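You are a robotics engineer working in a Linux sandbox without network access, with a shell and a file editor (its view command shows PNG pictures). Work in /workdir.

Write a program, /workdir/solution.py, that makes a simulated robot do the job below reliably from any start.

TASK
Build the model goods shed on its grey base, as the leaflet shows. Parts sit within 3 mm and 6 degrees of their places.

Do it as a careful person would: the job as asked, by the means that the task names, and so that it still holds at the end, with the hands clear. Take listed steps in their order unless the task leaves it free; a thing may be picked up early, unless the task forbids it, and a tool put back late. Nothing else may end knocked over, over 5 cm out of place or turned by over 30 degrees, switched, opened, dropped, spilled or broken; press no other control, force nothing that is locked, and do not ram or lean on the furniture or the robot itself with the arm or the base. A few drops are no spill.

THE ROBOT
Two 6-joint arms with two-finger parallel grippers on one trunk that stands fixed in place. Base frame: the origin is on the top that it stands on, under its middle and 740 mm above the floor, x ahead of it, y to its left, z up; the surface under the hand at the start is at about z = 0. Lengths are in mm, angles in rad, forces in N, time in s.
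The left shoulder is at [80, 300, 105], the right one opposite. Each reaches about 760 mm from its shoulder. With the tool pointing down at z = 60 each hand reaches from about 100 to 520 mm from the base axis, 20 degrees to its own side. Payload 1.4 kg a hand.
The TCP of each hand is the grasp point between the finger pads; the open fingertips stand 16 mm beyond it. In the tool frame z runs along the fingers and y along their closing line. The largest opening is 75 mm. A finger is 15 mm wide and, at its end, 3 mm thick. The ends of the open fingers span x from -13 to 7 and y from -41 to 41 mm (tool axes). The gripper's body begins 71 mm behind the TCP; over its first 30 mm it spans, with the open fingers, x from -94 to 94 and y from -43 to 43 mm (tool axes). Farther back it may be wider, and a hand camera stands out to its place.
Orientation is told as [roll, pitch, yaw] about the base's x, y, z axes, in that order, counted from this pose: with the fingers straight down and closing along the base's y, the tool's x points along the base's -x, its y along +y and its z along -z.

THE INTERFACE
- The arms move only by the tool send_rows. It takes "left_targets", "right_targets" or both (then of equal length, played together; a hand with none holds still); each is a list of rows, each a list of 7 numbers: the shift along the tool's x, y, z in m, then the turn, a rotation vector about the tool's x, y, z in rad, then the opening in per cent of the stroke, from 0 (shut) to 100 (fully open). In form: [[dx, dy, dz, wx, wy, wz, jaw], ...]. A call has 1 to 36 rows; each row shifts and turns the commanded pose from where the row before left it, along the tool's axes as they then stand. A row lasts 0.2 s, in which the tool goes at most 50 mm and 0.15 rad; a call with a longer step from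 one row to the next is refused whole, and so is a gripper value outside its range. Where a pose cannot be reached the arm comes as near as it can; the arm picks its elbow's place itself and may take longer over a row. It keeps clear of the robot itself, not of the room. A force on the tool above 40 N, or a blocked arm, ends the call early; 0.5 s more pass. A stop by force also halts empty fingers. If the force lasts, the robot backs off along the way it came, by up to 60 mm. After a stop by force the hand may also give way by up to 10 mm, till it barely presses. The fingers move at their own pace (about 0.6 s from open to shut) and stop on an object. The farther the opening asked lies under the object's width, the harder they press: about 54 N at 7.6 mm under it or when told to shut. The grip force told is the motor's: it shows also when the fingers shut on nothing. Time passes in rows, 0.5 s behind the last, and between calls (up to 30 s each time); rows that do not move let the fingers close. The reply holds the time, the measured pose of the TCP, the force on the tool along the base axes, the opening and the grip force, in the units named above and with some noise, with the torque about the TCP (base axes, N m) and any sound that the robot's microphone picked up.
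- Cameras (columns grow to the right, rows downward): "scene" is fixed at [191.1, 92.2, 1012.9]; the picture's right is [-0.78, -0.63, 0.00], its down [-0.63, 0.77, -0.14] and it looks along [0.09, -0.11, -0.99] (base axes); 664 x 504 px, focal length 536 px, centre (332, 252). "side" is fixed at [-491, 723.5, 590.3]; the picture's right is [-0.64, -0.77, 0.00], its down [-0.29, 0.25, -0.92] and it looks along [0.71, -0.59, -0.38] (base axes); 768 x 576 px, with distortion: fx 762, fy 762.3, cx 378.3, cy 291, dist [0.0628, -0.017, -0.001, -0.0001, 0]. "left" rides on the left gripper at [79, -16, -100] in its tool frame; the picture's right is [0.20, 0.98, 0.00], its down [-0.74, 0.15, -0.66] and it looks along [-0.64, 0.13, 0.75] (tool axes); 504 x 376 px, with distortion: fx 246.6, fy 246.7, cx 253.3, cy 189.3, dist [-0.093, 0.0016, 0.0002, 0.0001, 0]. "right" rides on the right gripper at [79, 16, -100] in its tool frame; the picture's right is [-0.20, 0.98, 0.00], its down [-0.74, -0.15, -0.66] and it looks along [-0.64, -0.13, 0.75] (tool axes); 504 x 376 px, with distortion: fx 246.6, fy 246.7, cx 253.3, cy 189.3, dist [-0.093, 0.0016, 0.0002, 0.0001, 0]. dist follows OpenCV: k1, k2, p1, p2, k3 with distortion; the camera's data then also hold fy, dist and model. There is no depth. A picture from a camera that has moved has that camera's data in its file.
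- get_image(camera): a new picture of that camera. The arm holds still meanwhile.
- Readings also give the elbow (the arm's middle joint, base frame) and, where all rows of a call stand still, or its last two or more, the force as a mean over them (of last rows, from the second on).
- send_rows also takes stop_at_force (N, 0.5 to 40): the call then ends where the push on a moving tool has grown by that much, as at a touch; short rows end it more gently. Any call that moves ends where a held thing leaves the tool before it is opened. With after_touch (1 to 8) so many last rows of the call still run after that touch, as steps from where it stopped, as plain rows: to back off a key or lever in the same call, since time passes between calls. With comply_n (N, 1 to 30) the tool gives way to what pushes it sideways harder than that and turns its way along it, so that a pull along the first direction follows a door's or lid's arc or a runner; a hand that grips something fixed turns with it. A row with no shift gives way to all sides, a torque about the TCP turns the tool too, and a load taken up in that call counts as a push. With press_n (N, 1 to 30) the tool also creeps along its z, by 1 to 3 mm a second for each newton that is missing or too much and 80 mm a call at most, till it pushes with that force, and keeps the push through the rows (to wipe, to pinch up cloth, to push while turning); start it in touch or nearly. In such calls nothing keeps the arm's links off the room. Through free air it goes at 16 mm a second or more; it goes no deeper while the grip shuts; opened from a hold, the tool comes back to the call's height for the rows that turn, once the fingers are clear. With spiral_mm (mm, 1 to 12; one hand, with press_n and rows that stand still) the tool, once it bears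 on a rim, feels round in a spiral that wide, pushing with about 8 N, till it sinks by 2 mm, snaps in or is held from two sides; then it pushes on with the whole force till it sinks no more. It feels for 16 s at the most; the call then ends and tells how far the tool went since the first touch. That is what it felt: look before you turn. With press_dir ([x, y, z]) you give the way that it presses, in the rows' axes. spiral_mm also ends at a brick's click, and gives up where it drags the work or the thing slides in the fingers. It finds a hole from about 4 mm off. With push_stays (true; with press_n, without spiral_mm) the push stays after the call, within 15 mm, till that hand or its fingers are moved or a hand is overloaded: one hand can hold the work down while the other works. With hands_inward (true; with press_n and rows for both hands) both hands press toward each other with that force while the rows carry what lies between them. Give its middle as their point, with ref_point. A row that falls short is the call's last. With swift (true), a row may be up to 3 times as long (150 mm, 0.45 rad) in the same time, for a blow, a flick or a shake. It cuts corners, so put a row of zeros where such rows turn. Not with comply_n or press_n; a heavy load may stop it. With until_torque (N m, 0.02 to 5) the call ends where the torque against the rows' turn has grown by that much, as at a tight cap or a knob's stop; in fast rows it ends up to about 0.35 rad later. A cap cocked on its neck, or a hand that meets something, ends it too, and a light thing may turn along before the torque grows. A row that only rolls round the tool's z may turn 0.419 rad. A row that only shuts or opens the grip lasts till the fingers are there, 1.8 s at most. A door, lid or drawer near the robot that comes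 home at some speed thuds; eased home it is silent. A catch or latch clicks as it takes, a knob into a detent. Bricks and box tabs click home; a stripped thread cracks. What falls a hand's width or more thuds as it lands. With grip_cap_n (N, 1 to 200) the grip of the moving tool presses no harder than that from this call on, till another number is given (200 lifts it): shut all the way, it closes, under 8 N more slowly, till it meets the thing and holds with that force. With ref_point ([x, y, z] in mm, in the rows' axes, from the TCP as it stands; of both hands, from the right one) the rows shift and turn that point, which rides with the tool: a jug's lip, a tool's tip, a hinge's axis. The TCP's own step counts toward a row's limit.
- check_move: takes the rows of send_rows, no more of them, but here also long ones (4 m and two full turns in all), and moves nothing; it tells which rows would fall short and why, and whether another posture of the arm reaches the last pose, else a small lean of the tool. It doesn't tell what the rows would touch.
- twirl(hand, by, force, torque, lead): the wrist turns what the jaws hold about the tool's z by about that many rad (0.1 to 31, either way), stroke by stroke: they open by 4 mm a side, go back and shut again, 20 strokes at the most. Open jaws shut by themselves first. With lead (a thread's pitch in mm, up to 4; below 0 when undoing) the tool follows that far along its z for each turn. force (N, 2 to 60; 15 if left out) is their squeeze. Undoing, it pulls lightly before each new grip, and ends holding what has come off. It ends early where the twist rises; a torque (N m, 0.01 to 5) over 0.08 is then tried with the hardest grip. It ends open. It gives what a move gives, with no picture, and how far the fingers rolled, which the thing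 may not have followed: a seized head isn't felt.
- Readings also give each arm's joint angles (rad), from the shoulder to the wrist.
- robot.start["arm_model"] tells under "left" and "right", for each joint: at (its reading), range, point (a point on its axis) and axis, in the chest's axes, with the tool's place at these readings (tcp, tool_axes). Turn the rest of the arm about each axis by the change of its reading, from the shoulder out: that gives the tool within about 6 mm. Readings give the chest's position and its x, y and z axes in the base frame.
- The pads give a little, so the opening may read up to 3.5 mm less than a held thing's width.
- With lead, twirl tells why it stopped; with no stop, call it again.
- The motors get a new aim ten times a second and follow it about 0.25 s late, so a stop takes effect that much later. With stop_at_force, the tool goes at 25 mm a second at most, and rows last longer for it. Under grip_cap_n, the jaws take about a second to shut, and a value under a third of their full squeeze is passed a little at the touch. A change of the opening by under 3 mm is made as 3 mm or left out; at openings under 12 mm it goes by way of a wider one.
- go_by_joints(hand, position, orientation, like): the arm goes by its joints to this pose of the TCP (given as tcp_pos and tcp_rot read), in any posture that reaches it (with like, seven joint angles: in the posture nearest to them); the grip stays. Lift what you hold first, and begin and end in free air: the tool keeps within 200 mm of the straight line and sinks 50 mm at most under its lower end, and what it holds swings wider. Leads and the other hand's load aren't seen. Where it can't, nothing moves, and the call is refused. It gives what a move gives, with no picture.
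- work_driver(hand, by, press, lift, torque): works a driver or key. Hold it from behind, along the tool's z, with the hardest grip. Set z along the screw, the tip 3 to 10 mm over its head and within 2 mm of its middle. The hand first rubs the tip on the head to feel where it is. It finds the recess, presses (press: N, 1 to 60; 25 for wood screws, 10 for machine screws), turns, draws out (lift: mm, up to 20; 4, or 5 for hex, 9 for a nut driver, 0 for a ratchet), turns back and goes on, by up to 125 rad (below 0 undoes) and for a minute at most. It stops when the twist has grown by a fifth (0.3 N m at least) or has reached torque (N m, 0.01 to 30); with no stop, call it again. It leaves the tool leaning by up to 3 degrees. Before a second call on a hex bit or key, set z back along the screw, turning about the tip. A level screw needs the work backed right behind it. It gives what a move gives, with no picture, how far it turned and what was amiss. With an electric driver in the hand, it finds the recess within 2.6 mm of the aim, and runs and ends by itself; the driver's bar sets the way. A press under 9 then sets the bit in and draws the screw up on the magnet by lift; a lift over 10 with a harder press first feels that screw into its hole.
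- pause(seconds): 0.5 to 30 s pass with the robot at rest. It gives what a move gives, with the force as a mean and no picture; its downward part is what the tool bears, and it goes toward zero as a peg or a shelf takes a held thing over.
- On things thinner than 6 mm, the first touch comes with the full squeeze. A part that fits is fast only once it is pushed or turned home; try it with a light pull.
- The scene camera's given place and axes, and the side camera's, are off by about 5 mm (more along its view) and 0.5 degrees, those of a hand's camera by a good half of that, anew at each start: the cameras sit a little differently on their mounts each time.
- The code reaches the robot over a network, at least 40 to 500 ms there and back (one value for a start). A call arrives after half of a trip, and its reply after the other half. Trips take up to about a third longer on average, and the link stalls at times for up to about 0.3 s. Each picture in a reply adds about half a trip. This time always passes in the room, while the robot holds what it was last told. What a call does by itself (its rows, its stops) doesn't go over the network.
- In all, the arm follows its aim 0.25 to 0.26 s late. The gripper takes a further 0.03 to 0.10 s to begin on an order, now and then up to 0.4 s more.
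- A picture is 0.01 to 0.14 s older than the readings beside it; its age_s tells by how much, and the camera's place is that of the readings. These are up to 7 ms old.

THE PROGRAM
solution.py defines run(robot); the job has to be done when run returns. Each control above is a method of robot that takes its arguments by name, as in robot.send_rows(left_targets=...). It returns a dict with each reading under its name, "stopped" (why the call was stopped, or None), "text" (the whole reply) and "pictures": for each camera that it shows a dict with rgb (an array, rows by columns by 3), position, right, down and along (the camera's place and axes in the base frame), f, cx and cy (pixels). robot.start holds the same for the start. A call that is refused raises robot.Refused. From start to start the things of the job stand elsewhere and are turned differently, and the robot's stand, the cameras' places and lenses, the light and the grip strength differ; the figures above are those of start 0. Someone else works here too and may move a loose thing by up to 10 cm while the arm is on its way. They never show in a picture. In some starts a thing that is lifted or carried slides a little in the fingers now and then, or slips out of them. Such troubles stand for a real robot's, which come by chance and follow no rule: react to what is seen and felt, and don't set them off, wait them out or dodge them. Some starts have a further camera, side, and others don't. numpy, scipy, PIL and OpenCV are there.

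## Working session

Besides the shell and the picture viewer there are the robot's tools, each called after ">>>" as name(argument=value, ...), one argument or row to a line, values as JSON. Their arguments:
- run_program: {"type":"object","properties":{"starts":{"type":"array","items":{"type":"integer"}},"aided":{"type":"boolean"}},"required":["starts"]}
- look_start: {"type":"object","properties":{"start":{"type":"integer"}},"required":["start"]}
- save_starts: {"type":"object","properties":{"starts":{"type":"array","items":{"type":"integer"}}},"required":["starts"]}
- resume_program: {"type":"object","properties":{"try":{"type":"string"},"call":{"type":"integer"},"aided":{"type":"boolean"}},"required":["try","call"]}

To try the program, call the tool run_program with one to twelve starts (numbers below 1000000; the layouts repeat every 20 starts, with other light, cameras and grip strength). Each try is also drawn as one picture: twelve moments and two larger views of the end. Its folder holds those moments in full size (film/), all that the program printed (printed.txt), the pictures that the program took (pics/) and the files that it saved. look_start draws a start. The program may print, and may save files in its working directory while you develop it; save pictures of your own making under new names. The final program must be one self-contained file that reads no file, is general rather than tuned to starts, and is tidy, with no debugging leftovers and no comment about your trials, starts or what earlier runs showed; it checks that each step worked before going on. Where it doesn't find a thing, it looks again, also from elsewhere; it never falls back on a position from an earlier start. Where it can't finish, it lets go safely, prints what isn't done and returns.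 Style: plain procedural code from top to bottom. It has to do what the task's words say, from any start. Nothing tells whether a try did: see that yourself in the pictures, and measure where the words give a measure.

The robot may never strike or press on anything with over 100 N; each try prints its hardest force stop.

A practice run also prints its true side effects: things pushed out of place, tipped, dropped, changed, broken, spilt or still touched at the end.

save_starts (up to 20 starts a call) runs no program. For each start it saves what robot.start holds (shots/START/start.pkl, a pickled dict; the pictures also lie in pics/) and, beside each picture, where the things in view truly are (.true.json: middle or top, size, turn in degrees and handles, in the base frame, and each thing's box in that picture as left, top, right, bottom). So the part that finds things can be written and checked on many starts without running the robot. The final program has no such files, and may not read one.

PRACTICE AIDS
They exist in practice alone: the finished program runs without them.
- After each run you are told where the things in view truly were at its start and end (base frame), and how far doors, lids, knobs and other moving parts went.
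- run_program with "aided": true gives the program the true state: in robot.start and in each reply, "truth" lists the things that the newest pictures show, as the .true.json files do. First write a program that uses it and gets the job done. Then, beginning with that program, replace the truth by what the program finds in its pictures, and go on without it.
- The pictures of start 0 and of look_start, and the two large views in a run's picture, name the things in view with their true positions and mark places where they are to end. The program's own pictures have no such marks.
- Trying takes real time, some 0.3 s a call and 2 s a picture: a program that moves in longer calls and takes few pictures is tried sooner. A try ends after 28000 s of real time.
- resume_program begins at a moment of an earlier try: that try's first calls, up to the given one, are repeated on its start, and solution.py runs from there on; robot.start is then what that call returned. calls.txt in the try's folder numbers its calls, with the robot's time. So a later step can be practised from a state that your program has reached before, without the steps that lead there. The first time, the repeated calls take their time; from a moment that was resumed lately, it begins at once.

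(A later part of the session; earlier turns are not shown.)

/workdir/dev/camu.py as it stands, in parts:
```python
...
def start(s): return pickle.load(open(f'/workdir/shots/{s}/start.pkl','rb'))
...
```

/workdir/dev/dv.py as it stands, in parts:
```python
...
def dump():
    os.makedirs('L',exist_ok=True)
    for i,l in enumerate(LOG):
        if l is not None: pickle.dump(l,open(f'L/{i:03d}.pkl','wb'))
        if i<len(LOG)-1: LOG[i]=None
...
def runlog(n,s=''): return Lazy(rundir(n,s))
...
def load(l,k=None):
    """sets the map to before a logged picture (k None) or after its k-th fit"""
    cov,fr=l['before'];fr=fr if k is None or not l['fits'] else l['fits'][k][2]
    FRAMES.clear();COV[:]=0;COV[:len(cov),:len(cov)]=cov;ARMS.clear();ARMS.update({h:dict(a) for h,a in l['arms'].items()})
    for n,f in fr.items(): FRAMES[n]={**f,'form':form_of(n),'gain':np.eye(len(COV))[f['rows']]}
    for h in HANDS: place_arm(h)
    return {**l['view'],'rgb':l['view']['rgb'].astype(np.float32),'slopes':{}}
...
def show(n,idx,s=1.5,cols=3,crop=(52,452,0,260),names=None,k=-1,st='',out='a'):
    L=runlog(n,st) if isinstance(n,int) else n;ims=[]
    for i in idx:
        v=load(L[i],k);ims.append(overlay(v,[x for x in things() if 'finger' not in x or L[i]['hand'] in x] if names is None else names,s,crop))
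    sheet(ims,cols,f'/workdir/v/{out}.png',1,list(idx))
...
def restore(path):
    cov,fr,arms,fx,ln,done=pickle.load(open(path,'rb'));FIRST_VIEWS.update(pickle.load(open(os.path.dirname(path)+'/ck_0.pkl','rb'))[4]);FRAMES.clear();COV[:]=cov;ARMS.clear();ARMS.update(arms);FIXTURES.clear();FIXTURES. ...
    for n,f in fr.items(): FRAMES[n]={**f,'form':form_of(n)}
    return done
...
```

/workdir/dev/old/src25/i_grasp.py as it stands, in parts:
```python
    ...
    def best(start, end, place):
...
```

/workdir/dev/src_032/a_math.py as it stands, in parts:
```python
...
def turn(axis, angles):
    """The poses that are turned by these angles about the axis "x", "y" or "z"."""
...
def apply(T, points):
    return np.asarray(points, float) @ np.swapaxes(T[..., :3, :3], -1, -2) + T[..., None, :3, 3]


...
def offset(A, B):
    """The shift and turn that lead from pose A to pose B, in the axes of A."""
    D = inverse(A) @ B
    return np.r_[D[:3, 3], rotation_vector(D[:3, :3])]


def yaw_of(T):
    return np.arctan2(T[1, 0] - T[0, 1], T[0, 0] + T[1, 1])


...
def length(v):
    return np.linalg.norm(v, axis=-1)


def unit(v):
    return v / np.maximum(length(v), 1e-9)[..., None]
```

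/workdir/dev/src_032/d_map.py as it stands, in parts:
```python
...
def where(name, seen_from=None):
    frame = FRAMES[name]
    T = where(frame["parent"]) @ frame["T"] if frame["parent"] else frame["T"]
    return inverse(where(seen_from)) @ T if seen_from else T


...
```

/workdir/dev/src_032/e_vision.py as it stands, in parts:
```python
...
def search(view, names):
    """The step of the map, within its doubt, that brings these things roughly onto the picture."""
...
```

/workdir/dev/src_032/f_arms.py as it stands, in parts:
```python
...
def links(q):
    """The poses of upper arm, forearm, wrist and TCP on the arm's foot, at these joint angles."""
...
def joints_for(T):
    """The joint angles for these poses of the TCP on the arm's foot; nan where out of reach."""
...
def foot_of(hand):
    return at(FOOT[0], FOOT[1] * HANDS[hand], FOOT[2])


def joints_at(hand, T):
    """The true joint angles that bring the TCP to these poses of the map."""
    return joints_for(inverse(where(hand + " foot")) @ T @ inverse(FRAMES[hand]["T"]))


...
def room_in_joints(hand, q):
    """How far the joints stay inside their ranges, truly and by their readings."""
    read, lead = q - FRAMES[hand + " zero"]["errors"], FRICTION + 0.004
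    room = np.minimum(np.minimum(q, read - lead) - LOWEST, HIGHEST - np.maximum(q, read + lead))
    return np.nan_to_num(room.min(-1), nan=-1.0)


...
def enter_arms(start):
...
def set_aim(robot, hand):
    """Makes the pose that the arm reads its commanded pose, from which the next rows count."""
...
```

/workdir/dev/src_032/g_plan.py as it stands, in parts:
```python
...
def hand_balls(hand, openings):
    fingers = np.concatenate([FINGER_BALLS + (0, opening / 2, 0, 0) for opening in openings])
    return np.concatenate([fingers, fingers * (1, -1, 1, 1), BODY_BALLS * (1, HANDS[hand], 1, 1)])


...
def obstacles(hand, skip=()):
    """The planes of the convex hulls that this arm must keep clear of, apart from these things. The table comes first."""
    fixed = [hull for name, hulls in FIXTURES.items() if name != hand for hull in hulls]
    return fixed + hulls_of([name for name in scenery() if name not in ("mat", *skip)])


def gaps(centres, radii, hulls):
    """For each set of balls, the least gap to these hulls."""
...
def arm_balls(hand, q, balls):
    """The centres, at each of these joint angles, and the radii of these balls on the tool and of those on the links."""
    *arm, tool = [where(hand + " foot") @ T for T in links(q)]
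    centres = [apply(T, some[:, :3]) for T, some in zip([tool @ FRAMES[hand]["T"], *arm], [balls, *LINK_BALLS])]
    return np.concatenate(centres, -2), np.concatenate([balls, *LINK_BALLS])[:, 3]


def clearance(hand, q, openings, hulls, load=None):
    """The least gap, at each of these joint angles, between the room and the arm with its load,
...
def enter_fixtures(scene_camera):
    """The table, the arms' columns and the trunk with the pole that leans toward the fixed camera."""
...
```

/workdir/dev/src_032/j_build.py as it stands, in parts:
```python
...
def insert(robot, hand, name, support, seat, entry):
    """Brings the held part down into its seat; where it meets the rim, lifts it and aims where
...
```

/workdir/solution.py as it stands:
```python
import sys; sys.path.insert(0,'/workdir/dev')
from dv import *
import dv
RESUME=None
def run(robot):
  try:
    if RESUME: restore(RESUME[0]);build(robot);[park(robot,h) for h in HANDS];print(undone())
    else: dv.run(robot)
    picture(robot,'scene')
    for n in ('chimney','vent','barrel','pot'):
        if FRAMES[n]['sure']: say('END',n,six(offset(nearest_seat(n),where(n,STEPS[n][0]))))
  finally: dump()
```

View /workdir/v/a.png

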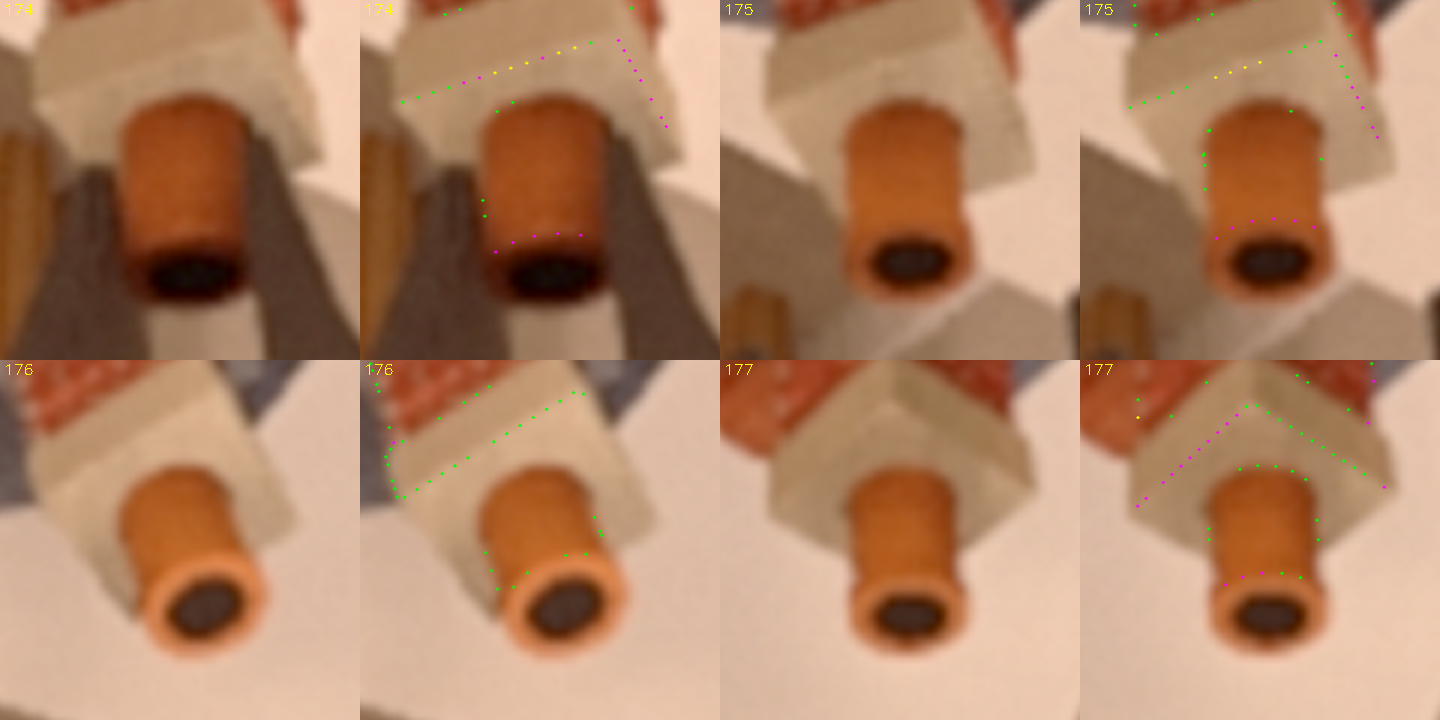

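```bash
cd /workdir/dev; export OMP_NUM_THREADS=1; grep "  fit" ../runs/032_start2011/say.txt | awk -F'[][]' '$2>=1500 && $2<=1560' | cut -c1-180 | tail -20; grep -e "approach" -e opening ../runs/032_start2011/say.txt | awk -F'[][]' '$2>=1500 && $2<=1570' | cut -c1-180; python -c "
from dv import *
restore('../runs/032_start2011/ck_17.pkl')
for n in ('mat','leaflet','post rack','wall rack','base','barrel','pot'): print(n,where(n)[:3,3],yaw_of(where(n))/DEG)
"
```

```text
[1511]   fit 151 {'post rack': (436, 0.77), 'barrel': (67, 0.91)} 0.2s
[1513]   fit 152 {'post rack': (350, 0.73), 'barrel': (66, 0.83)} 0.2s
[1525]   fit 153 {'post rack': (294, 0.79), 'post 2': (24, 0.54), 'post 4': (39, 0.92), 'post 6': (31, 0.97), 'window 1': (12, 0.92), 'plain': (14, 1.0), 'base': (71, 0.55), 'roof'
[1525]   fit 153 {'barrel': (73, 0.85)} 0.2s
[1525]   fit 153 {'barrel': (73, 0.84)} 0.1s
[1537]   fit 154 {'post rack': (391, 0.59), 'barrel': (39, 0.95)} 0.2s
[1540]   fit 155 {'post rack': (329, 0.58), 'barrel': (43, 0.88)} 0.2s
[1554]   fit 156 {'post rack': (291, 0.7)} 0.3s
[1554]   fit 156 {'barrel': (67, 0.96)} 0.0s
[1554]   fit 156 {'barrel': (69, 0.97)} 0.0s
[1511]   approach 30 [ 0.85  1.01 -2.16  0.13  0.   -0.16] [0.16 0.26 0.52 0.16 0.18 1.28]
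[1511]   approach 0 [-22.16   1.02  17.13   0.13   0.    -0.16] [0.16 0.26 0.52 0.16 0.18 1.28]
[1513]   opening 36.0 21.4
[1537]   approach 29 [ 0.36  0.38 -0.66 -0.07  0.05 -0.02] [0.17 0.25 0.65 0.21 0.2  2.27]
[1537]   approach 0 [-18.22   0.4   21.5   -0.07   0.05  -0.02] [0.17 0.25 0.65 0.21 0.2  2.27]
[1540]   opening 36.0 21.4
[1564]   approach 30 [-1.27  0.82 -1.22 -0.11 -0.12 -0.29] [0.18 0.28 0.61 0.17 0.19 1.87]
[1564]   approach 0 [-24.32   0.96  18.02  -0.11  -0.12  -0.29] [0.18 0.28 0.61 0.17 0.19 1.87]
[1566]   opening 36.0 21.4
mat [380.9  -50.16   0.15] -0.0016884745806476768
leaflet [521.5  -95.89   0.04] 4.147330815066724
post rack [ 282.75 -274.85    0.28] -0.03314881049965192
wall rack [328.08 175.04   0.22] -0.016247773345398914
base [260.02 -54.73   0.01] 111.60622755855161
barrel [ 150.58 -330.32    0.14] -11.097067358716004
pot [457.6  198.84  -0.11] -6.444529149705052
```

View /workdir/runs/032_start2011/film.png

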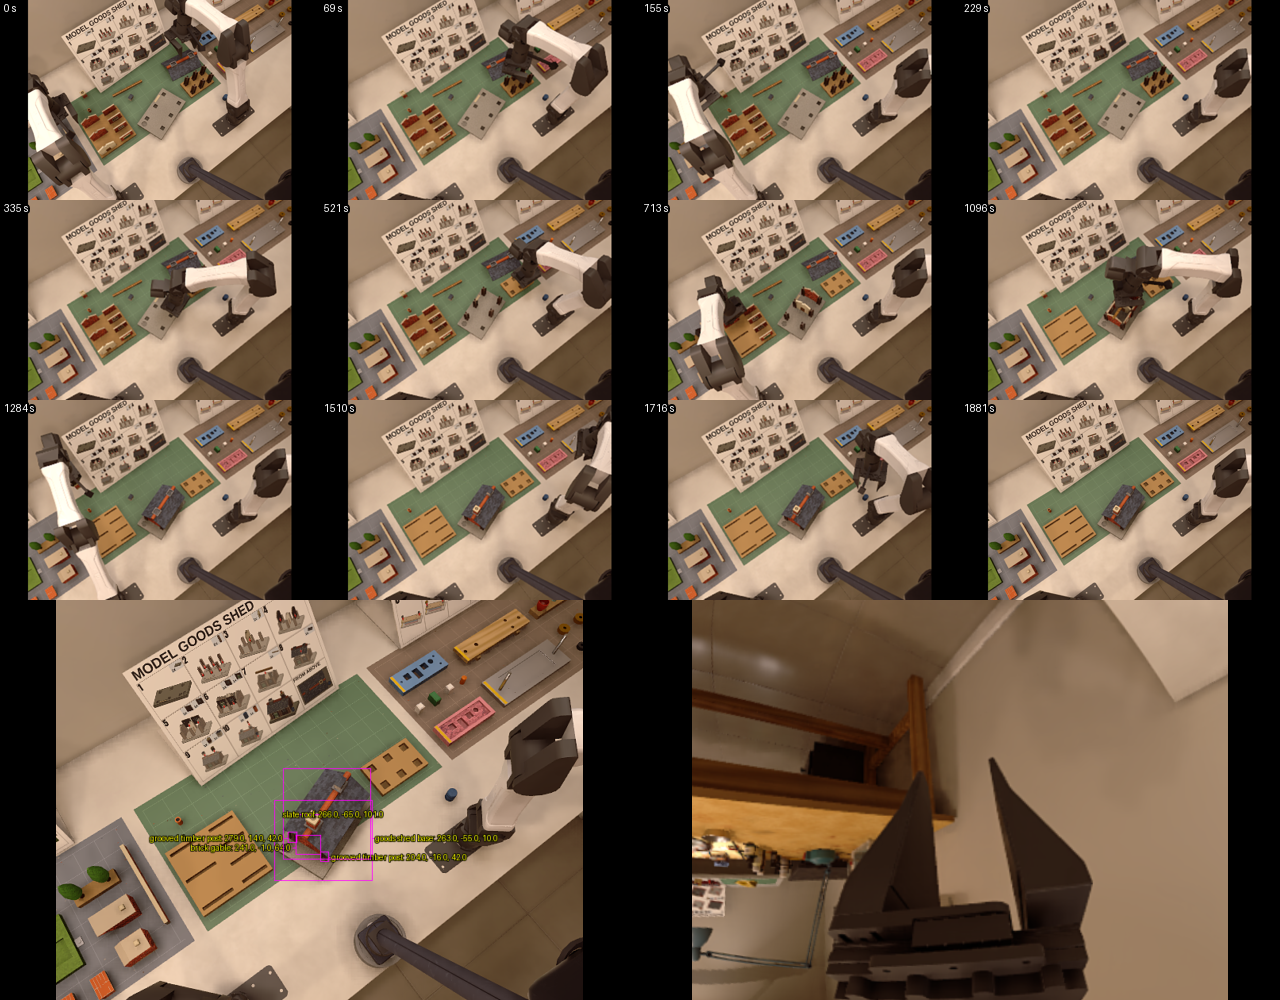

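```bash
cd /workdir; awk '$0 ~ /14[6-9][0-9]\./' runs/032_start2011/calls.txt | cut -c1-200 | head -30; ls runs/032_start2011 | head -40
```

```text
575 1461.4 s go_by_joints
576 1468.7 s send_rows
577 1469.8 s go_by_joints
578 1470.9 s go_by_joints
579 1476.6 s send_rows
580 1477.0 s get_image
581 1479.0 s send_rows
582 1480.2 s go_by_joints
583 1480.5 s get_image
584 1482.2 s send_rows
585 1484.9 s send_rows
586 1486.1 s go_by_joints
587 1494.7 s send_rows
588 1498.2 s send_rows
589 1498.6 s get_image
L
calls.txt
ck_0.pkl
ck_1.pkl
ck_10.pkl
ck_11.pkl
ck_12.pkl
ck_13.pkl
ck_14.pkl
ck_15.pkl
ck_16.pkl
ck_17.pkl
ck_2.pkl
ck_3.pkl
ck_4.pkl
ck_5.pkl
ck_6.pkl
ck_7.pkl
ck_8.pkl
ck_9.pkl
film
film.png
pics
printed.txt
say.txt
solution.py
```

```bash
cd /workdir/dev; cat plan3.py; cat res.py; ls ../runs | sed 's/_start/ /' | awk '{l=$2%20; a[l]=a[l]" "$1"_"$2} END {for(k in a) print k, a[k]}' | sort -n | cut -c1-150
```

```text
from plan import *
W=[0]
def s2(*a):
    if a[0]=='STEP': W[0]=a[3]
dv.say=s2
names=sys.argv[1].split(',')
for s in range(int(sys.argv[2]),int(sys.argv[3])):
    world(s);out=[]
    for name,goal in STEPS.items():
        o=''
        for k in range(4*(name in names)):
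            m=plan_move(name,goal)
            if not m: o+='*';break
            h,g,wd,pl=m;o+=f"{h[0]}{round(np.arcsin(-(where(name)@g)[2,0])/DEG):d} x{(g@at(z=10))[0,3]:.0f} w{wd} :{W[0]:.2f}"
            put(name,pl[1],np.zeros((6,6)),pl[0])
            if pl[0]==goal[0]: break
            o+=' > '
        put(name,goal[1],np.zeros((6,6)),goal[0]);out+=[f'{o:50}']*(name in names)
    print('%2d'%s,' | '.join(out),flush=True)
"""python res.py RUN K [START]: sets solution.py to resume there and prints the call"""
import sys,glob,re
d=sorted(glob.glob(f'/workdir/runs/{int(sys.argv[1]):03d}_*'+(sys.argv[3] if len(sys.argv)>3 else '')))[0];k=sys.argv[2]
clock=re.findall(rf'CHECKPOINT {k} clock ([\d.]+)',open(d+'/say.txt').read())[-1]
calls=[l.split() for l in open(d+'/calls.txt') if 'pause' in l];c=min(calls,key=lambda l:abs(float(l[1])-float(clock)))
s=open('/workdir/solution.py').read();open('/workdir/solution.py','w').write(re.sub(r'RESUME=.*',f"RESUME=('{d}/ck_{k}.pkl',{k})",s,count=1));print(d,c,clock)
0  002_0 010_100 028_2000 029_0
1  003_1 010_101 019_121 021_141 022_141 023_141 024_161 027_10001 028_2001
2  027_11002 028_2002
3  023_163 027_12003 028_2003
4  027_13004 028_2004
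5  025_1005 028_2005 030_2025 031_2045
6  025_1006 026_1026 028_2006 031_2046 032_2026
7  013_107 014_127 015_107 016_107 017_107 018_107 027_14007 028_2007
8  028_2008
9  025_1009 026_1029 027_15009 028_2009
10  010_110 030_2010 031_2030
11  032_2011
12  010_112 019_132 020_132 021_152 022_152 024_172 025_1012 032_2012
13  031_2013 032_2033
14  032_2014
15  032_2015
16  004_16 005_36 006_36 007_56 008_76 009_96 032_2016
17  032_2017
18  032_2018
19  032_2019
```

```bash
cd /workdir/dev; export OMP_NUM_THREADS=1; cat plan.py | head -40; cat > t50.py <<'E'
from dv import *
runs={0:'028_*2000',1:'028_*2001',2:'028_*2002',3:'028_*2003',4:'028_*2004',5:'031_*2045',6:'032_*2026',7:'028_*2007',8:'028_*2008',9:'028_*2009',10:'031_*2030',11:'032_*2011',12:'032_*2012',13:'032_*2033',**{k:f'032_*20{k}' for k in range(14,20)}}
P={}
for k,r in runs.items():
    d=glob.glob('/workdir/runs/'+r)[0]
    cov,fr,arms,fx,ln,done=pickle.load(open(d+'/ck_0.pkl','rb'))
    o=''
    P[k]={n:fr[n]['T'] for n in ('mat','leaflet',*LOOSE)}
    for n in ('mat',*LOOSE):
        p=fr[n]['T'][:2,3];o+=f' {n[:4]}({p[0]:.0f},{p[1]:.0f})'+('' if n=='mat' else f'r{min(length(p-(60,300)),length(p-(60,-300))):.0f}')
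    print(k,o)
pickle.dump(P,open('layouts.pkl','wb'))
E
python t50.py
```

```text
from dv import *
import dv
SC={**pickle.load(open('sca.pkl','rb')),**pickle.load(open('scb.pkl','rb'))}
def world(s):
    FRAMES.clear();COV[:]=0;FIXTURES.clear();enter_arms(start(s));enter_fixtures(start(s)['pictures']['scene']['position']);enter_kit()
    FIRST_VIEWS.update({h:make_view(h+' camera',start(s)['pictures'][h]) for h in HANDS});W=SC[s][0];FRAMES['mat']['T']=W['mat'];middle=W['mat'][:2,3]
    FIXTURES["unknown"]=beside_the_mat()
    for n in ('leaflet','base','roof','beam','chimney','barrel','vent','pot'): put(n,W[n],np.zeros((6,6)),None,FORMS[n])
if __name__=='__main__':
  W=[0]
  def s2(*a):
    if a[0]=='STEP': W[0]=a[3]
  dv.say=s2
  for s in map(int,sys.argv[1:]) if sys.argv[1:] else range(20):
    world(s);out=[];t=time.time()
    for name,goal in STEPS.items():
        o=''
        for k in range(4):
            m=plan_move(name,goal)
            if not m: o+='*';break
            h,g,wd,pl=m;o+=f"{h[0]}{round(np.arcsin(-(where(name)@g)[2,0])/DEG/10):d}:{min(9,int(W[0]*10))}"
            put(name,pl[1],np.zeros((6,6)),pl[0])
            if pl[0]==goal[0]: break
            o+='>'
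        put(name,goal[1],np.zeros((6,6)),goal[0]);out.append(o)
    print('%2d'%s,' '.join(out),round(time.time()-t),flush=True)
  print('  ',' '.join(f'{s[:4]:4}' for s in STEPS))
0  mat(395,-52) base(397,-45)r423 roof(447,-305)r387 beam(147,147)r176 chim(611,209)r558 barr(485,101)r469 vent(262,-89)r292 pot(331,-184)r295
1  mat(386,-39) base(292,-18)r365 roof(443,-281)r383 beam(525,250)r468 chim(493,39)r506 barr(412,-156)r380 vent(433,3)r476 pot(227,-132)r237
2  mat(339,-53) base(343,-82)r357 roof(404,-284)r345 beam(411,212)r362 chim(104,77)r227 barr(412,88)r411 vent(460,224)r407 pot(465,80)r461
3  mat(383,-48) base(247,-41)r319 roof(410,-304)r350 beam(565,233)r510 chim(443,15)r477 barr(460,-166)r422 vent(454,127)r430 pot(198,-186)r179
4  mat(389,-46) base(324,-43)r368 roof(440,-274)r381 beam(507,199)r458 chim(456,-60)r463 barr(189,-158)r192 vent(155,-86)r234 pot(352,-220)r303
5  mat(383,-46) base(321,-37)r371 roof(429,-300)r369 beam(548,252)r491 chim(428,-171)r390 barr(533,-320)r473 vent(343,-172)r310 pot(298,-383)r252
6  mat(382,-52) base(335,-48)r373 roof(428,-267)r370 beam(581,189)r533 chim(214,-211)r178 barr(196,-6)r324 vent(124,-75)r233 pot(351,-263)r293
7  mat(378,6) base(254,9)r350 roof(417,-239)r362 beam(473,185)r428 chim(219,216)r180 barr(201,-157)r201 vent(553,246)r496 pot(404,-132)r383
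8  mat(377,-49) base(313,-51)r355 roof(424,-298)r364 beam(459,218)r407 chim(473,37)r489 barr(197,-274)r139 vent(504,287)r444 pot(191,-22)r308
9  mat(387,-52) base(301,-70)r333 roof(428,-296)r368 beam(522,236)r467 chim(450,80)r448 barr(500,56)r503 vent(431,-133)r407 pot(199,-99)r244
10  mat(282,-48) base(263,-69)r307 roof(337,-322)r278 beam(353,229)r302 chim(124,-170)r144 barr(123,-6)r300 vent(141,-49)r264 pot(386,105)r380
11  mat(381,-50) base(260,-55)r316 roof(408,-278)r349 beam(452,3)r492 chim(535,181)r490 barr(150,-330)r95 vent(401,16)r444 pot(457,198)r410
12  mat(389,-346) base(123,-565)r273 roof(363,-368)r311 beam(481,-57)r487 chim(457,-226)r404 barr(411,-622)r476 vent(473,-169)r433 pot(404,-504)r400
13  mat(338,1) base(274,-9)r362 roof(418,-103)r408 beam(431,161)r396 chim(409,30)r442 barr(168,-94)r232 vent(41,78)r223 pot(169,78)r247
14  mat(341,-46) base(342,-52)r375 roof(418,-308)r358 beam(406,163)r372 chim(169,-90)r236 barr(224,-145)r226 vent(470,201)r422 pot(333,-297)r273
15  mat(381,-2) base(379,-15)r428 roof(429,-233)r375 beam(440,186)r397 chim(261,12)r352 barr(254,92)r285 vent(201,-30)r304 pot(489,96)r475
16  mat(336,49) base(323,18)r385 roof(398,-171)r362 beam(435,214)r385 chim(147,-27)r287 barr(100,-102)r202 vent(456,-44)r472 pot(295,151)r278
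17  mat(391,-54) base(339,-48)r376 roof(434,-282)r375 beam(475,224)r422 chim(441,-77)r441 barr(490,30)r508 vent(233,-127)r245 pot(107,-146)r161
18  mat(386,-51) base(343,-66)r368 roof(425,-285)r365 beam(174,118)r215 chim(508,-77)r500 barr(511,63)r509 vent(459,-119)r438 pot(459,113)r441
19  mat(382,-49) base(331,-50)r368 roof(414,-274)r355 beam(203,227)r160 chim(491,-51)r498 barr(202,-69)r271 vent(439,-114)r422 pot(481,224)r428
```

```bash
cd /workdir/dev; export OMP_NUM_THREADS=1; cat > t51.py <<'E'
from dv import *
restore('../runs/032_start2011/ck_17.pkl')
P=where('barrel')[:3,3]
for hand in HANDS:
  hulls=obstacles(hand,['barrel'])
  print(hand,where(hand+' foot')[:3,3],FRAMES[hand+' zero']['errors'])
  for roll in (0,10,20,30,45):
    res=[]
    for sg in ((1,-1) if roll else (1,)):
      for depth in (0,9):
        yaw,tilt=np.meshgrid(np.arange(-180,180,5)*DEG,np.arange(-90,91,5)*DEG);yaw=yaw.ravel();tilt=tilt.ravel()
        T=at(*(P+(0,0,22)))@turn('z',yaw)@turn('x',sg*roll*DEG)@turn('y',tilt)@DOWN@at(z=-depth)
        q=joints_at(hand,T);room=room_in_joints(hand,q);ok=room>0.02
        if not ok.any(): continue
        c=clearance(hand,q[ok],[36],hulls)
        res+=[(round(float(c[k]),1),round(yaw[ok][k]/DEG),round(tilt[ok][k]/DEG),sg*roll,depth,round(room[ok][k],2),q[ok][k].round(2)) for k in np.argsort(-c)[:2]]
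    for r in sorted(res,key=first,reverse=True)[:3]: print(' ',r)
E
python t51.py
```

```text
left [ 64.42 299.64 103.96] [-0.01  0.01 -0.    0.03  0.02 -0.01]
  (-9.6, -125, -55, 0, 9, np.float64(0.32), array([-1.29,  1.09,  0.79,  0.53, -0.71, -0.6 ]))
  (-11.1, -130, -55, 0, 9, np.float64(0.1), array([-1.28,  1.19,  0.56,  0.71, -0.77, -0.7 ]))
  (-12.0, -130, -55, 0, 0, np.float64(0.04), array([-1.29,  1.24,  0.5 ,  0.72, -0.77, -0.69]))
  (1.7, 40, 40, -10, 9, np.float64(0.03), array([-1.23,  1.25,  0.54,  0.92, -0.61,  2.  ]))
  (1.6, -120, -55, -10, 9, np.float64(0.15), array([-1.27,  1.18,  0.62,  0.63, -0.75, -0.43]))
  (-3.4, -115, -55, -10, 0, np.float64(0.31), array([-1.29,  1.11,  0.77,  0.48, -0.67, -0.33]))
  (1.1, -115, -55, -20, 9, np.float64(0.02), array([-1.25,  1.26,  0.48,  0.68, -0.8 , -0.25]))
  (1.0, -105, -55, -20, 9, np.float64(0.46), array([-1.27,  1.04,  0.92,  0.34, -0.66, -0.07]))
  (-0.8, -105, -50, -20, 0, np.float64(0.09), array([-1.29,  1.22,  0.55,  0.64, -0.64, -0.12]))
  (1.8, -95, -50, -30, 9, np.float64(0.39), array([-1.26,  1.08,  0.86,  0.39, -0.65,  0.15]))
  (1.6, -100, -55, -30, 9, np.float64(0.49), array([-1.25,  1.05,  0.96,  0.26, -0.71,  0.14]))
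  (-1.0, -100, -55, -30, 0, np.float64(0.44), array([-1.26,  1.09,  0.91,  0.27, -0.7 ,  0.14]))
  (1.4, -45, -15, -45, 9, np.float64(0.1), array([-1.26,  1.21,  0.56,  0.69, -0.53,  0.78]))
  (1.2, -50, -20, -45, 9, np.float64(0.24), array([-1.26,  1.15,  0.7 ,  0.58, -0.52,  0.74]))
  (0.4, -180, -40, 45, 9, np.float64(0.15), array([-1.26,  1.08,  0.86,  0.67, -0.91, -1.91]))
right [  71.49 -300.62  101.12] [-0.01  0.01  0.    0.06  0.03  0.02]
  (6.6, -95, 45, 0, 9, np.float64(0.32), array([-1.23,  0.23,  2.44,  1.22,  0.28, -0.33]))
  (2.6, -95, 45, 0, 0, np.float64(0.36), array([-1.22,  0.24,  2.47,  1.18,  0.29, -0.34]))
  (1.7, -100, 45, 0, 9, np.float64(0.33), array([-1.29,  0.21,  2.46,  1.21,  0.3 , -0.35]))
  (3.7, -100, 45, -10, 9, np.float64(0.3), array([-1.22,  0.25,  2.43,  1.24,  0.24, -0.51]))
  (3.1, -65, 20, -10, 9, np.float64(0.34), array([-0.65, -0.08,  2.44,  1.2 ,  0.01, -0.52]))
  (0.0, 45, 40, 10, 9, np.float64(0.29), array([ 0.3 ,  0.23,  2.39,  1.25, -0.18,  0.49]))
  (7.9, 40, 25, 20, 9, np.float64(0.28), array([ 0.03,  0.07,  2.39,  1.25, -0.01,  0.74]))
  (7.9, -45, 25, -20, 9, np.float64(0.29), array([-0.38,  0.11,  2.35,  1.25, -0.12, -0.52]))
  (7.8, 30, 30, 20, 9, np.float64(0.27), array([-0.03,  0.17,  2.35,  1.27, -0.01,  0.65]))
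  (5.4, 40, 10, 30, 9, np.float64(0.25), array([-0.24,  0.03,  2.39,  1.29,  0.15,  1.02]))
  (5.4, 35, 10, 30, 9, np.float64(0.25), array([-0.29,  0.03,  2.38,  1.28,  0.17,  0.99]))
  (5.4, -65, 5, -30, 9, np.float64(0.27), array([-0.25, -0.03,  2.41,  1.26, -0.25, -0.96]))
  (2.3, 95, 0, 45, 9, np.float64(0.13), array([0.12, 0.19, 2.36, 1.41, 0.03, 1.55]))
  (2.3, 90, 0, 45, 9, np.float64(0.13), array([0.07, 0.2 , 2.35, 1.41, 0.05, 1.53]))
  (2.3, -85, 0, -45, 9, np.float64(0.15), array([-0.29,  0.22,  2.31,  1.39, -0.27, -1.3 ]))
```

```bash
cd /workdir/dev; export OMP_NUM_THREADS=1; python -c "
from dv import *
L=runlog(32,'2011');show(L,[151,152,153,154,155,156],s=0.9,cols=3,crop=None,names=[])
"
```

```text
(no output)
```

View /workdir/v/a.png

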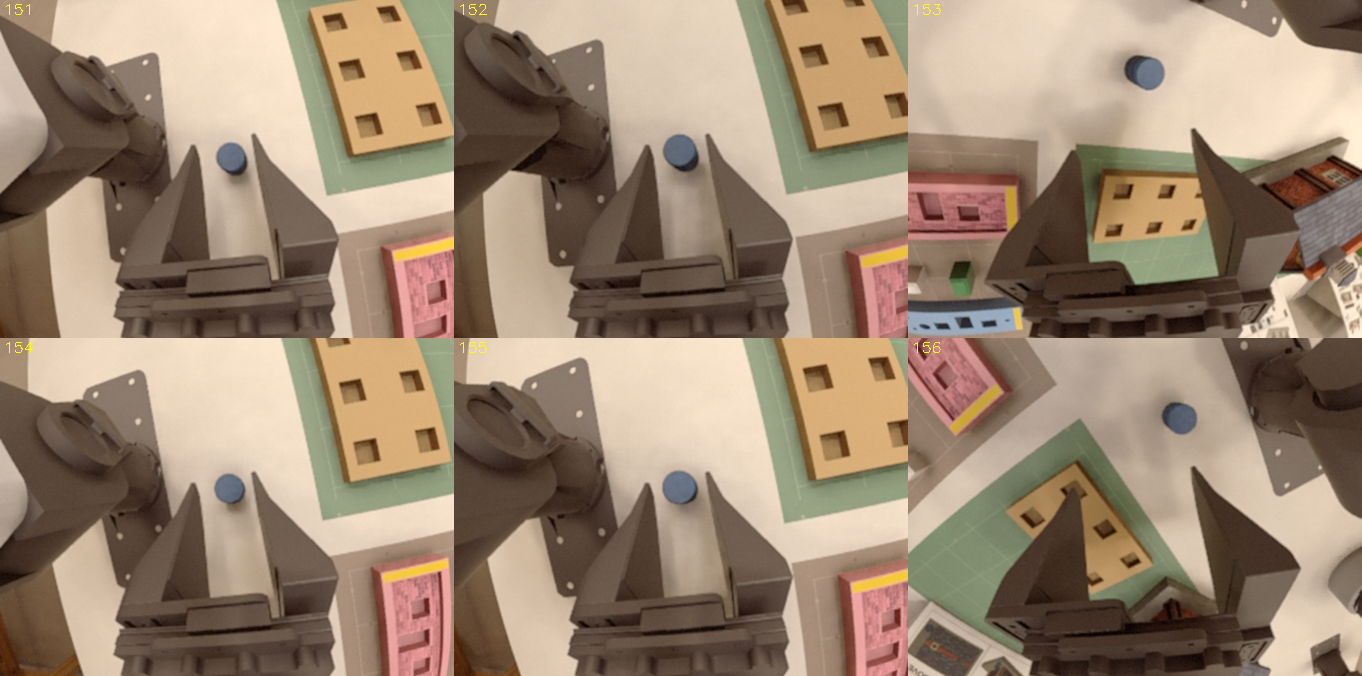

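```bash
cd /workdir; cat dev/main_chk.py; cat > solution.py <<'E'
import sys; sys.path.insert(0,'/workdir/dev')
from dv import *
def run(robot):
    enter_arms(robot.start);hand='right';set_aim(robot,hand)
    F=foot_of(hand);A=F@links(ARMS[hand]['aim'])[3]
    for yaw,tilt in ((0,0),(0,45),(90,0),(-95,45),(60,-30)):
        T=F@at(200,0,-75)@turn('z',yaw*DEG)@turn('y',tilt*DEG)@DOWN
        rows=[[*(offset(A,T)*(.001,.001,.001,1,1,1)).tolist(),50.0]]
        st=np.r_[T[:3,:3].T@(-0.01,0,0),0,0,0]
        rows+=[[*st.tolist(),50.0]]*16
        r=robot.check_move(right_targets=rows);print(yaw,tilt,{k:v for k,v in r.items() if k not in('pictures',)})
E
```

```text
import sys; sys.path.insert(0,'/workdir/dev')
from dv import *
import dv
def run(robot):
    enter_arms(robot.start);enter_fixtures(robot.start['pictures']['scene']['position'])
    h='right';set_aim(robot,h)
    def ask(q):
        path=np.linspace(ARMS[h]['aim'],q,9);path[1:-1,1]-=0.25*np.sin(np.linspace(0,np.pi,9))[1:-1]
        T=links(path)[3];rows=[[*(s*(.001,.001,.001,1,1,1)).tolist(),30.] for s in map(offset,T,T[1:])]
        try: return robot.check_move(right_targets=rows)['text']
        except robot.Refused as e: return 'REF '+str(e)
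    q0=np.array([0.81,-0.8,2.75,0.36,0.31,0.23]);T0=links(q0)[3]
    for dz in (20,0,-10,-25): print(dz,ask(joints_for(at(z=dz)@T0))[:420])
    out=[];rng=np.random.default_rng(0)
    while len(out)<400:
        T=at(rng.uniform(90,300),0,rng.uniform(-95,60))@turn('z',rng.uniform(-np.pi,np.pi) if rng.random()<.5 else rng.normal(0,.5))@turn('y',rng.uniform(-65,40)*DEG)@DOWN
        T=turn('z',rng.uniform(-.3,1.5))@T;q=joints_for(T)
        if room_in_joints(h,q)<0.03: continue
        c,r=arm_balls(h,q,hand_balls(h,[22]));n=len(hand_balls(h,[22]))
        col=gaps(c[:n],r[:n],FIXTURES['columns']);own=clearance(h,q,[22],[]);tr=gaps(c,r,FIXTURES['trunk']);tb=gaps(c,r,FIXTURES['table'])
        if tb<0 or min(col,own,tr)>70 or min(col,own,tr)<-15: continue
        out.append((q,col,own,tr,ask(q)))
    pickle.dump(out,open('chk.pkl','wb'))
```

>>> run_program(
  starts=[2011],
)

```text
start 2011: the program ran to its end; ended at 3 s after 6 calls; force stops 0; side effects: none; picture: runs/033_start2011/film.png
truly, at the start (base frame, mm): goods shed base middle [263.0, -55.0, 10.0], turned 112.0 degrees; grooved timber post middle [260.0, -227.0, 41.0], turned -90.0 degrees; grooved timber post middle [260.0, -275.0, 41.0], turned -90.0 degrees; grooved timber post middle [260.0, -323.0, 41.0], turned -90.0 degrees; grooved timber post middle [310.0, -227.0, 41.0], turned -90.0 degrees; grooved timber post middle [310.0, -275.0, 41.0], turned -90.0 degrees; grooved timber post middle [310.0, -323.0, 41.0], turned -90.0 degrees; door panel middle [261.0, 127.0, 35.0], turned -90.0 degrees; window panel middle [307.0, 127.0, 35.0], turned -90.0 degrees; window panel middle [353.0, 127.0, 35.0], turned -90.0 degrees; plain brick panel middle [399.0, 127.0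, 35.0], turned -90.0 degrees; plastered partition middle [261.0, 217.0, 50.0], turned -90.0 degrees; brick gable middle [330.0, 217.0, 50.0], turned -90.0 degrees; brick gable middle [400.0, 217.0, 50.0], turned -90.0 degrees; ridge beam middle [455.0, 3.0, 8.0], turned 85.0 degrees; slate roof middle [410.0, -278.0, 26.0], turned -96.0 degrees
truly, at the end (base frame, mm): goods shed base middle [263.0, -55.0, 10.0], turned 112.0 degrees; grooved timber post middle [260.0, -227.0, 41.0], turned -90.0 degrees; grooved timber post middle [260.0, -275.0, 41.0], turned -90.0 degrees; grooved timber post middle [260.0, -323.0, 41.0], turned -90.0 degrees; grooved timber post middle [310.0, -227.0, 41.0], turned -90.0 degrees; grooved timber post middle [310.0, -275.0, 41.0], turned -90.0 degrees; grooved timber post middle [310.0, -323.0, 41.0], turned -90.0 degrees; door panel middle [261.0, 127.0, 35.0], turned -90.0 degrees; window panel middle [307.0, 127.0, 35.0], turned -90.0 degrees; window panel middle [353.0, 127.0, 35.0], turned -90.0 degrees; plain brick panel middle [399.0, 127.0, 35.0], turned -90.0 degrees; plastered partition middle [261.0, 217.0, 50.0], turned -90.0 degrees; brick gable middle [330.0, 217.0, 50.0], turned -90.0 degrees; brick gable middle [400.0, 217.0, 50.0], turned -90.0 degrees; ridge beam middle [455.0, 3.0, 8.0], turned 85.0 degrees; slate roof middle [410.0, -278.0, 26.0], turned -96.0 degrees
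0 0 {'stopped': None, 'text': "right hand would fall short: row 6, 7, 8, 9, 10, 11, 12, 13, 14, 15, 16, 17 (row 6: the arm would meet the robot's body; short by 11.0 mm and 0.0 rad; no clear posture reaches the last pose from here)", 'right hand would fall short': "row 6, 7, 8, 9, 10, 11, 12, 13, 14, 15, 16, 17 (row 6: the arm would meet the robot's body; short by 11.0 mm and 0.0 rad; no clear posture reaches the last pose from here)"}
0 45 {'stopped': None, 'text': "right hand would fall short: row 14, 15, 16, 17 (row 14: the arm would meet the robot's body; short by 6.0 mm and 0.0 rad; no clear posture reaches the last pose from here)", 'right hand would fall short': "row 14, 15, 16, 17 (row 14: the arm would meet the robot's body; short by 6.0 mm and 0.0 rad; no clear posture reaches the last pose from here)"}
90 0 {'stopped': None, 'text': "right hand would fall short: row 9, 10, 11, 12, 13, 14, 15, 16, 17 (row 9: the arm would meet the robot's body; short by 10.0 mm and 0.0 rad; no clear posture reaches the last pose from here)", 'right hand would fall short': "row 9, 10, 11, 12, 13, 14, 15, 16, 17 (row 9: the arm would meet the robot's body; short by 10.0 mm and 0.0 rad; no clear posture reaches the last pose from here)"}
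-95 45 {'stopped': None, 'text': "right hand would fall short: row 10, 11, 12, 13, 14, 15, 16, 17 (row 10: the arm would meet the robot's body; short by 5.0 mm and 0.0 rad; no clear posture reaches the last pose from here)", 'right hand would fall short': "row 10, 11, 12, 13, 14, 15, 16, 17 (row 10: the arm would meet the robot's body; short by 5.0 mm and 0.0 rad; no clear posture reaches the last pose from here)"}
60 -30 {'stopped': None, 'text': "right hand would fall short: row 8, 9, 10, 11, 12, 13, 14, 15, 16, 17 (row 8: the arm would meet the robot's body; short by 8.0 mm and 0.0 rad; no clear posture reaches the last pose from here)", 'right hand would fall short': "row 8, 9, 10, 11, 12, 13, 14, 15, 16, 17 (row 8: the arm would meet the robot's body; short by 8.0 mm and 0.0 rad; no clear posture reaches the last pose from here)"}
```

```bash
cd /workdir; cat > solution.py <<'E'
import sys; sys.path.insert(0,'/workdir/dev')
from dv import *
import re
def run(robot):
    enter_arms(robot.start);enter_fixtures(robot.start['pictures']['scene']['position']);hand='right';set_aim(robot,hand)
    F=foot_of(hand);A=F@links(ARMS[hand]['aim'])[3];rng=np.random.default_rng(0);out=[]
    while len(out)<1200:
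        H=turn('z',rng.uniform(-1.2,0.7));z=rng.choice([rng.uniform(-95,-60),rng.uniform(-95,70)])
        R=turn('z',rng.uniform(-2.1,2.1) if rng.random()<.6 else rng.normal(0,.5))@turn('x',rng.normal(0,8)*DEG)@turn('y',rng.uniform(-60,65)*DEG)@DOWN
        rs=np.arange(300,20,-10.);Ts=H@at(rs,0*rs,z,0*rs)@R
        q=joints_for(Ts);ok=np.nan_to_num(np.minimum(q-LOWEST,HIGHEST-q).min(1),nan=-1)>0.02
        c=clearance(hand,np.nan_to_num(q),[37],FIXTURES['columns']+FIXTURES['trunk'])
        k0=np.flatnonzero(ok&(c>35))
        if not len(k0): continue
        k0=k0[-1];k1=k0+np.argmin(np.r_[ok[k0:],False])
        if k1-k0<4 or c[k0:k1].min()>15: continue
        P=[A,*(F@Ts[k0:k1])];jaw=float(rng.choice([30,50,100]))
        rows=[[*(s*(.001,.001,.001,1,1,1)).tolist(),jaw] for s in map(offset,P,P[1:])]
        try: t=robot.check_move(right_targets=rows)['text']
        except robot.Refused as e: t='REF '+str(e)
        out.append((Ts[k0:k1],jaw,t))
    pickle.dump(out,open('chk.pkl','wb'))
E
```

```text
(no output)
```

>>> run_program(
  starts=[2011],
)

```text
start 2011: the program ran to its end; ended at 471 s after 1201 calls; force stops 0; side effects: none; picture: runs/034_start2011/film.png
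truly, at the start (base frame, mm): goods shed base middle [263.0, -55.0, 10.0], turned 112.0 degrees; grooved timber post middle [260.0, -227.0, 41.0], turned -90.0 degrees; grooved timber post middle [260.0, -275.0, 41.0], turned -90.0 degrees; grooved timber post middle [260.0, -323.0, 41.0], turned -90.0 degrees; grooved timber post middle [310.0, -227.0, 41.0], turned -90.0 degrees; grooved timber post middle [310.0, -275.0, 41.0], turned -90.0 degrees; grooved timber post middle [310.0, -323.0, 41.0], turned -90.0 degrees; door panel middle [261.0, 127.0, 35.0], turned -90.0 degrees; window panel middle [307.0, 127.0, 35.0], turned -90.0 degrees; window panel middle [353.0, 127.0, 35.0], turned -90.0 degrees; plain brick panel middle [399.0, 127.0, 35.0], turned -90.0 degrees; plastered partition middle [261.0, 217.0, 50.0], turned -90.0 degrees; brick gable middle [330.0, 217.0, 50.0], turned -90.0 degrees; brick gable middle [400.0, 217.0, 50.0], turned -90.0 degrees; ridge beam middle [455.0, 3.0, 8.0], turned 85.0 degrees; slate roof middle [410.0, -278.0, 26.0], turned -96.0 degrees
truly, at the end (base frame, mm): goods shed base middle [263.0, -55.0, 10.0], turned 112.0 degrees; grooved timber post middle [260.0, -227.0, 41.0], turned -90.0 degrees; grooved timber post middle [260.0, -275.0, 41.0], turned -90.0 degrees; grooved timber post middle [260.0, -323.0, 41.0], turned -90.0 degrees; grooved timber post middle [310.0, -227.0, 41.0], turned -90.0 degrees; grooved timber post middle [310.0, -275.0, 41.0], turned -90.0 degrees; grooved timber post middle [310.0, -323.0, 41.0], turned -90.0 degrees; door panel middle [261.0, 127.0, 35.0], turned -90.0 degrees; window panel middle [307.0, 127.0, 35.0], turned -90.0 degrees; window panel middle [353.0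, 127.0, 35.0], turned -90.0 degrees; plain brick panel middle [399.0, 127.0, 35.0], turned -90.0 degrees; plastered partition middle [261.0, 217.0, 50.0], turned -90.0 degrees; brick gable middle [330.0, 217.0, 50.0], turned -90.0 degrees; brick gable middle [400.0, 217.0, 50.0], turned -90.0 degrees; ridge beam middle [455.0, 3.0, 8.0], turned 85.0 degrees; slate roof middle [410.0, -278.0, 26.0], turned -96.0 degrees
```

```bash
cd /workdir/dev; export OMP_NUM_THREADS=1; cat > t52.py <<'E'
from dv import *
import re,collections
D=pickle.load(open('../runs/034_start2011/chk.pkl','rb'))
enter_arms(start(11));enter_fixtures(start(11)['pictures']['scene']['position'])
why=collections.Counter();B=[];OK=[]
for Ts,jaw,t in D:
    m=re.search(r'\(row (\d+): ([^;]*); short by ([\d.]+) mm and ([\d.]+)',t)
    why[(m[2],m[1]=='1') if m else t[:50]]+=1
    if m and int(m[1])>1 and 'meet' in m[2]:
        k=int(m[1])-1;f=min(float(m[3])/10,1);T=Ts[k].copy();T[:3,3]+=f*(Ts[k-1]-Ts[k])[:3,3];B.append((T,jaw,m[2],float(m[3])));OK+=[(x,jaw) for x in Ts[:k]]
    elif not m and 'REF' not in t: OK+=[(x,jaw) for x in Ts]
print(why)
pickle.dump((B,OK),open('selfc.pkl','wb'))
q=joints_for(np.array([b[0] for b in B]))
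own=clearance('right',q,[37],[]);c,r=arm_balls('right',q,hand_balls('right',[37]));n=len(hand_balls('right',[37]));col=gaps(c[:,:n],r[:n],FIXTURES['columns'])
for w in set(b[2] for b in B):
    s=np.array([b[2]==w for b in B]);print(w,s.sum(),np.percentile(np.minimum(own,col)[s],[0,1,5,25,50,75,95,99,100]))
print(np.percentile([b[3] for b in B],[0,5,25,50,75,95,100]))
E
python t52.py
```

```text
Counter({("the arm would meet the robot's body", False): 1124, 'every row is in reach': 72, ('joint 4 at its end (1 is at the shoulder)', True): 4})
the arm would meet the robot's body 1124 [-49.4  -42.06 -36.36 -23.4  -13.93  -0.63  16.62  26.5   37.13]
[ 3.  4.  5.  8. 11. 12. 13.]
```

```bash
cd /workdir/dev; export OMP_NUM_THREADS=1; cat > t53.py <<'E'
from dv import *
from scipy.optimize import least_squares
B,OK=pickle.load(open('selfc.pkl','rb'))
T=np.array([b[0] for b in B]);jaw=np.array([b[1] for b in B]);sh=np.array([b[3] for b in B])
T[:,:2,3]+=(np.maximum(sh-10,0))[:,None]*unit(T[:,:2,3])
def dist(p,K,M):
    S=p[:4*K].reshape(K,4);C=p[4*K:].reshape(M,7);X=apply(T,S[:,:3])
    a,b=C[:,:3],C[:,3:6];d=b-a;t=np.clip(((X[:,:,None]-a)*d).sum(-1)/(d*d).sum(-1),0,1)
    return (length(X[:,:,None]-a-t[...,None]*d)-S[:,3,None]-C[:,6]).reshape(len(T),-1)
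rng=np.random.default_rng(int(sys.argv[3]));K,M=int(sys.argv[1]),int(sys.argv[2]);best=None
for it in range(int(sys.argv[4])):
    S=np.c_[rng.uniform(-90,90,K),rng.normal(0,20,K),rng.uniform(-160,0,K),np.full(K,25)]
    C=np.c_[rng.normal(0,15,(M,2)),rng.uniform(-100,-20,M),rng.normal(0,15,(M,2)),rng.uniform(-10,60,M),np.full(M,55)]
    p=np.r_[S.ravel(),C.ravel()];p0=p.copy()
    for w in (12,4,1):
        def f(p):
            d=dist(p,K,M);m=d.min(1);return np.r_[m-w*np.log(np.exp(-(d-m[:,None])/w).sum(1)),0.005*(p-p0)]
        p=least_squares(f,p,loss='soft_l1',f_scale=2,max_nfev=25).x
    d=dist(p,K,M);e=d.min(1);s=np.abs(e).mean()
    if best is None or s<best[0]: best=s,p,e,np.bincount(d.argmin(1),minlength=K*M).reshape(K,M)
s,p,e,n=best;print(round(s,2),np.percentile(e,[0,1,5,50,95,99,100]));print(np.c_[p[:4*K].reshape(K,4),n].round());print(p[4*K:].reshape(M,7).round())
E
(python t53.py 5 1 0 8 > a.txt &  python t53.py 7 2 1 5 > b.txt; wait); cat a.txt b.txt
```

```text
5.51 [-37.74 -24.26 -13.45   0.03   9.85  20.09  41.43]
[[  88.   21.  -62. -132.  214.]
 [ -27.    2.  -21.  -76.  243.]
 [  93.   18. -109. -121.  240.]
 [-424. -198. -889.  686.   38.]
 [ -32.    1.  -58.  -65.  389.]]
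[[-15. -60. -68.  11.   4.  -6. 189.]]
2.99 [-17.69 -11.35  -6.34   0.     6.25  13.25  20.79]
[[  -2.  -39.    5.   11.   97.   34.]
 [  -3.  -53.  -54.   16.   51.  132.]
 [  90.   18. -111.   14.   86.  209.]
 [  -3.   48.  -54.   20.   18.  104.]
 [  89.   21.  -66.    3.   14.  198.]
 [ -54.    1.  -65.   66.   59.   42.]
 [  -8.   24.    2.   25.   48.   32.]]
[[  9. -80. -61.  12.  77. -65.  29.]
 [ -9.   4. -20.   4.  -1.  -5.  61.]]
```

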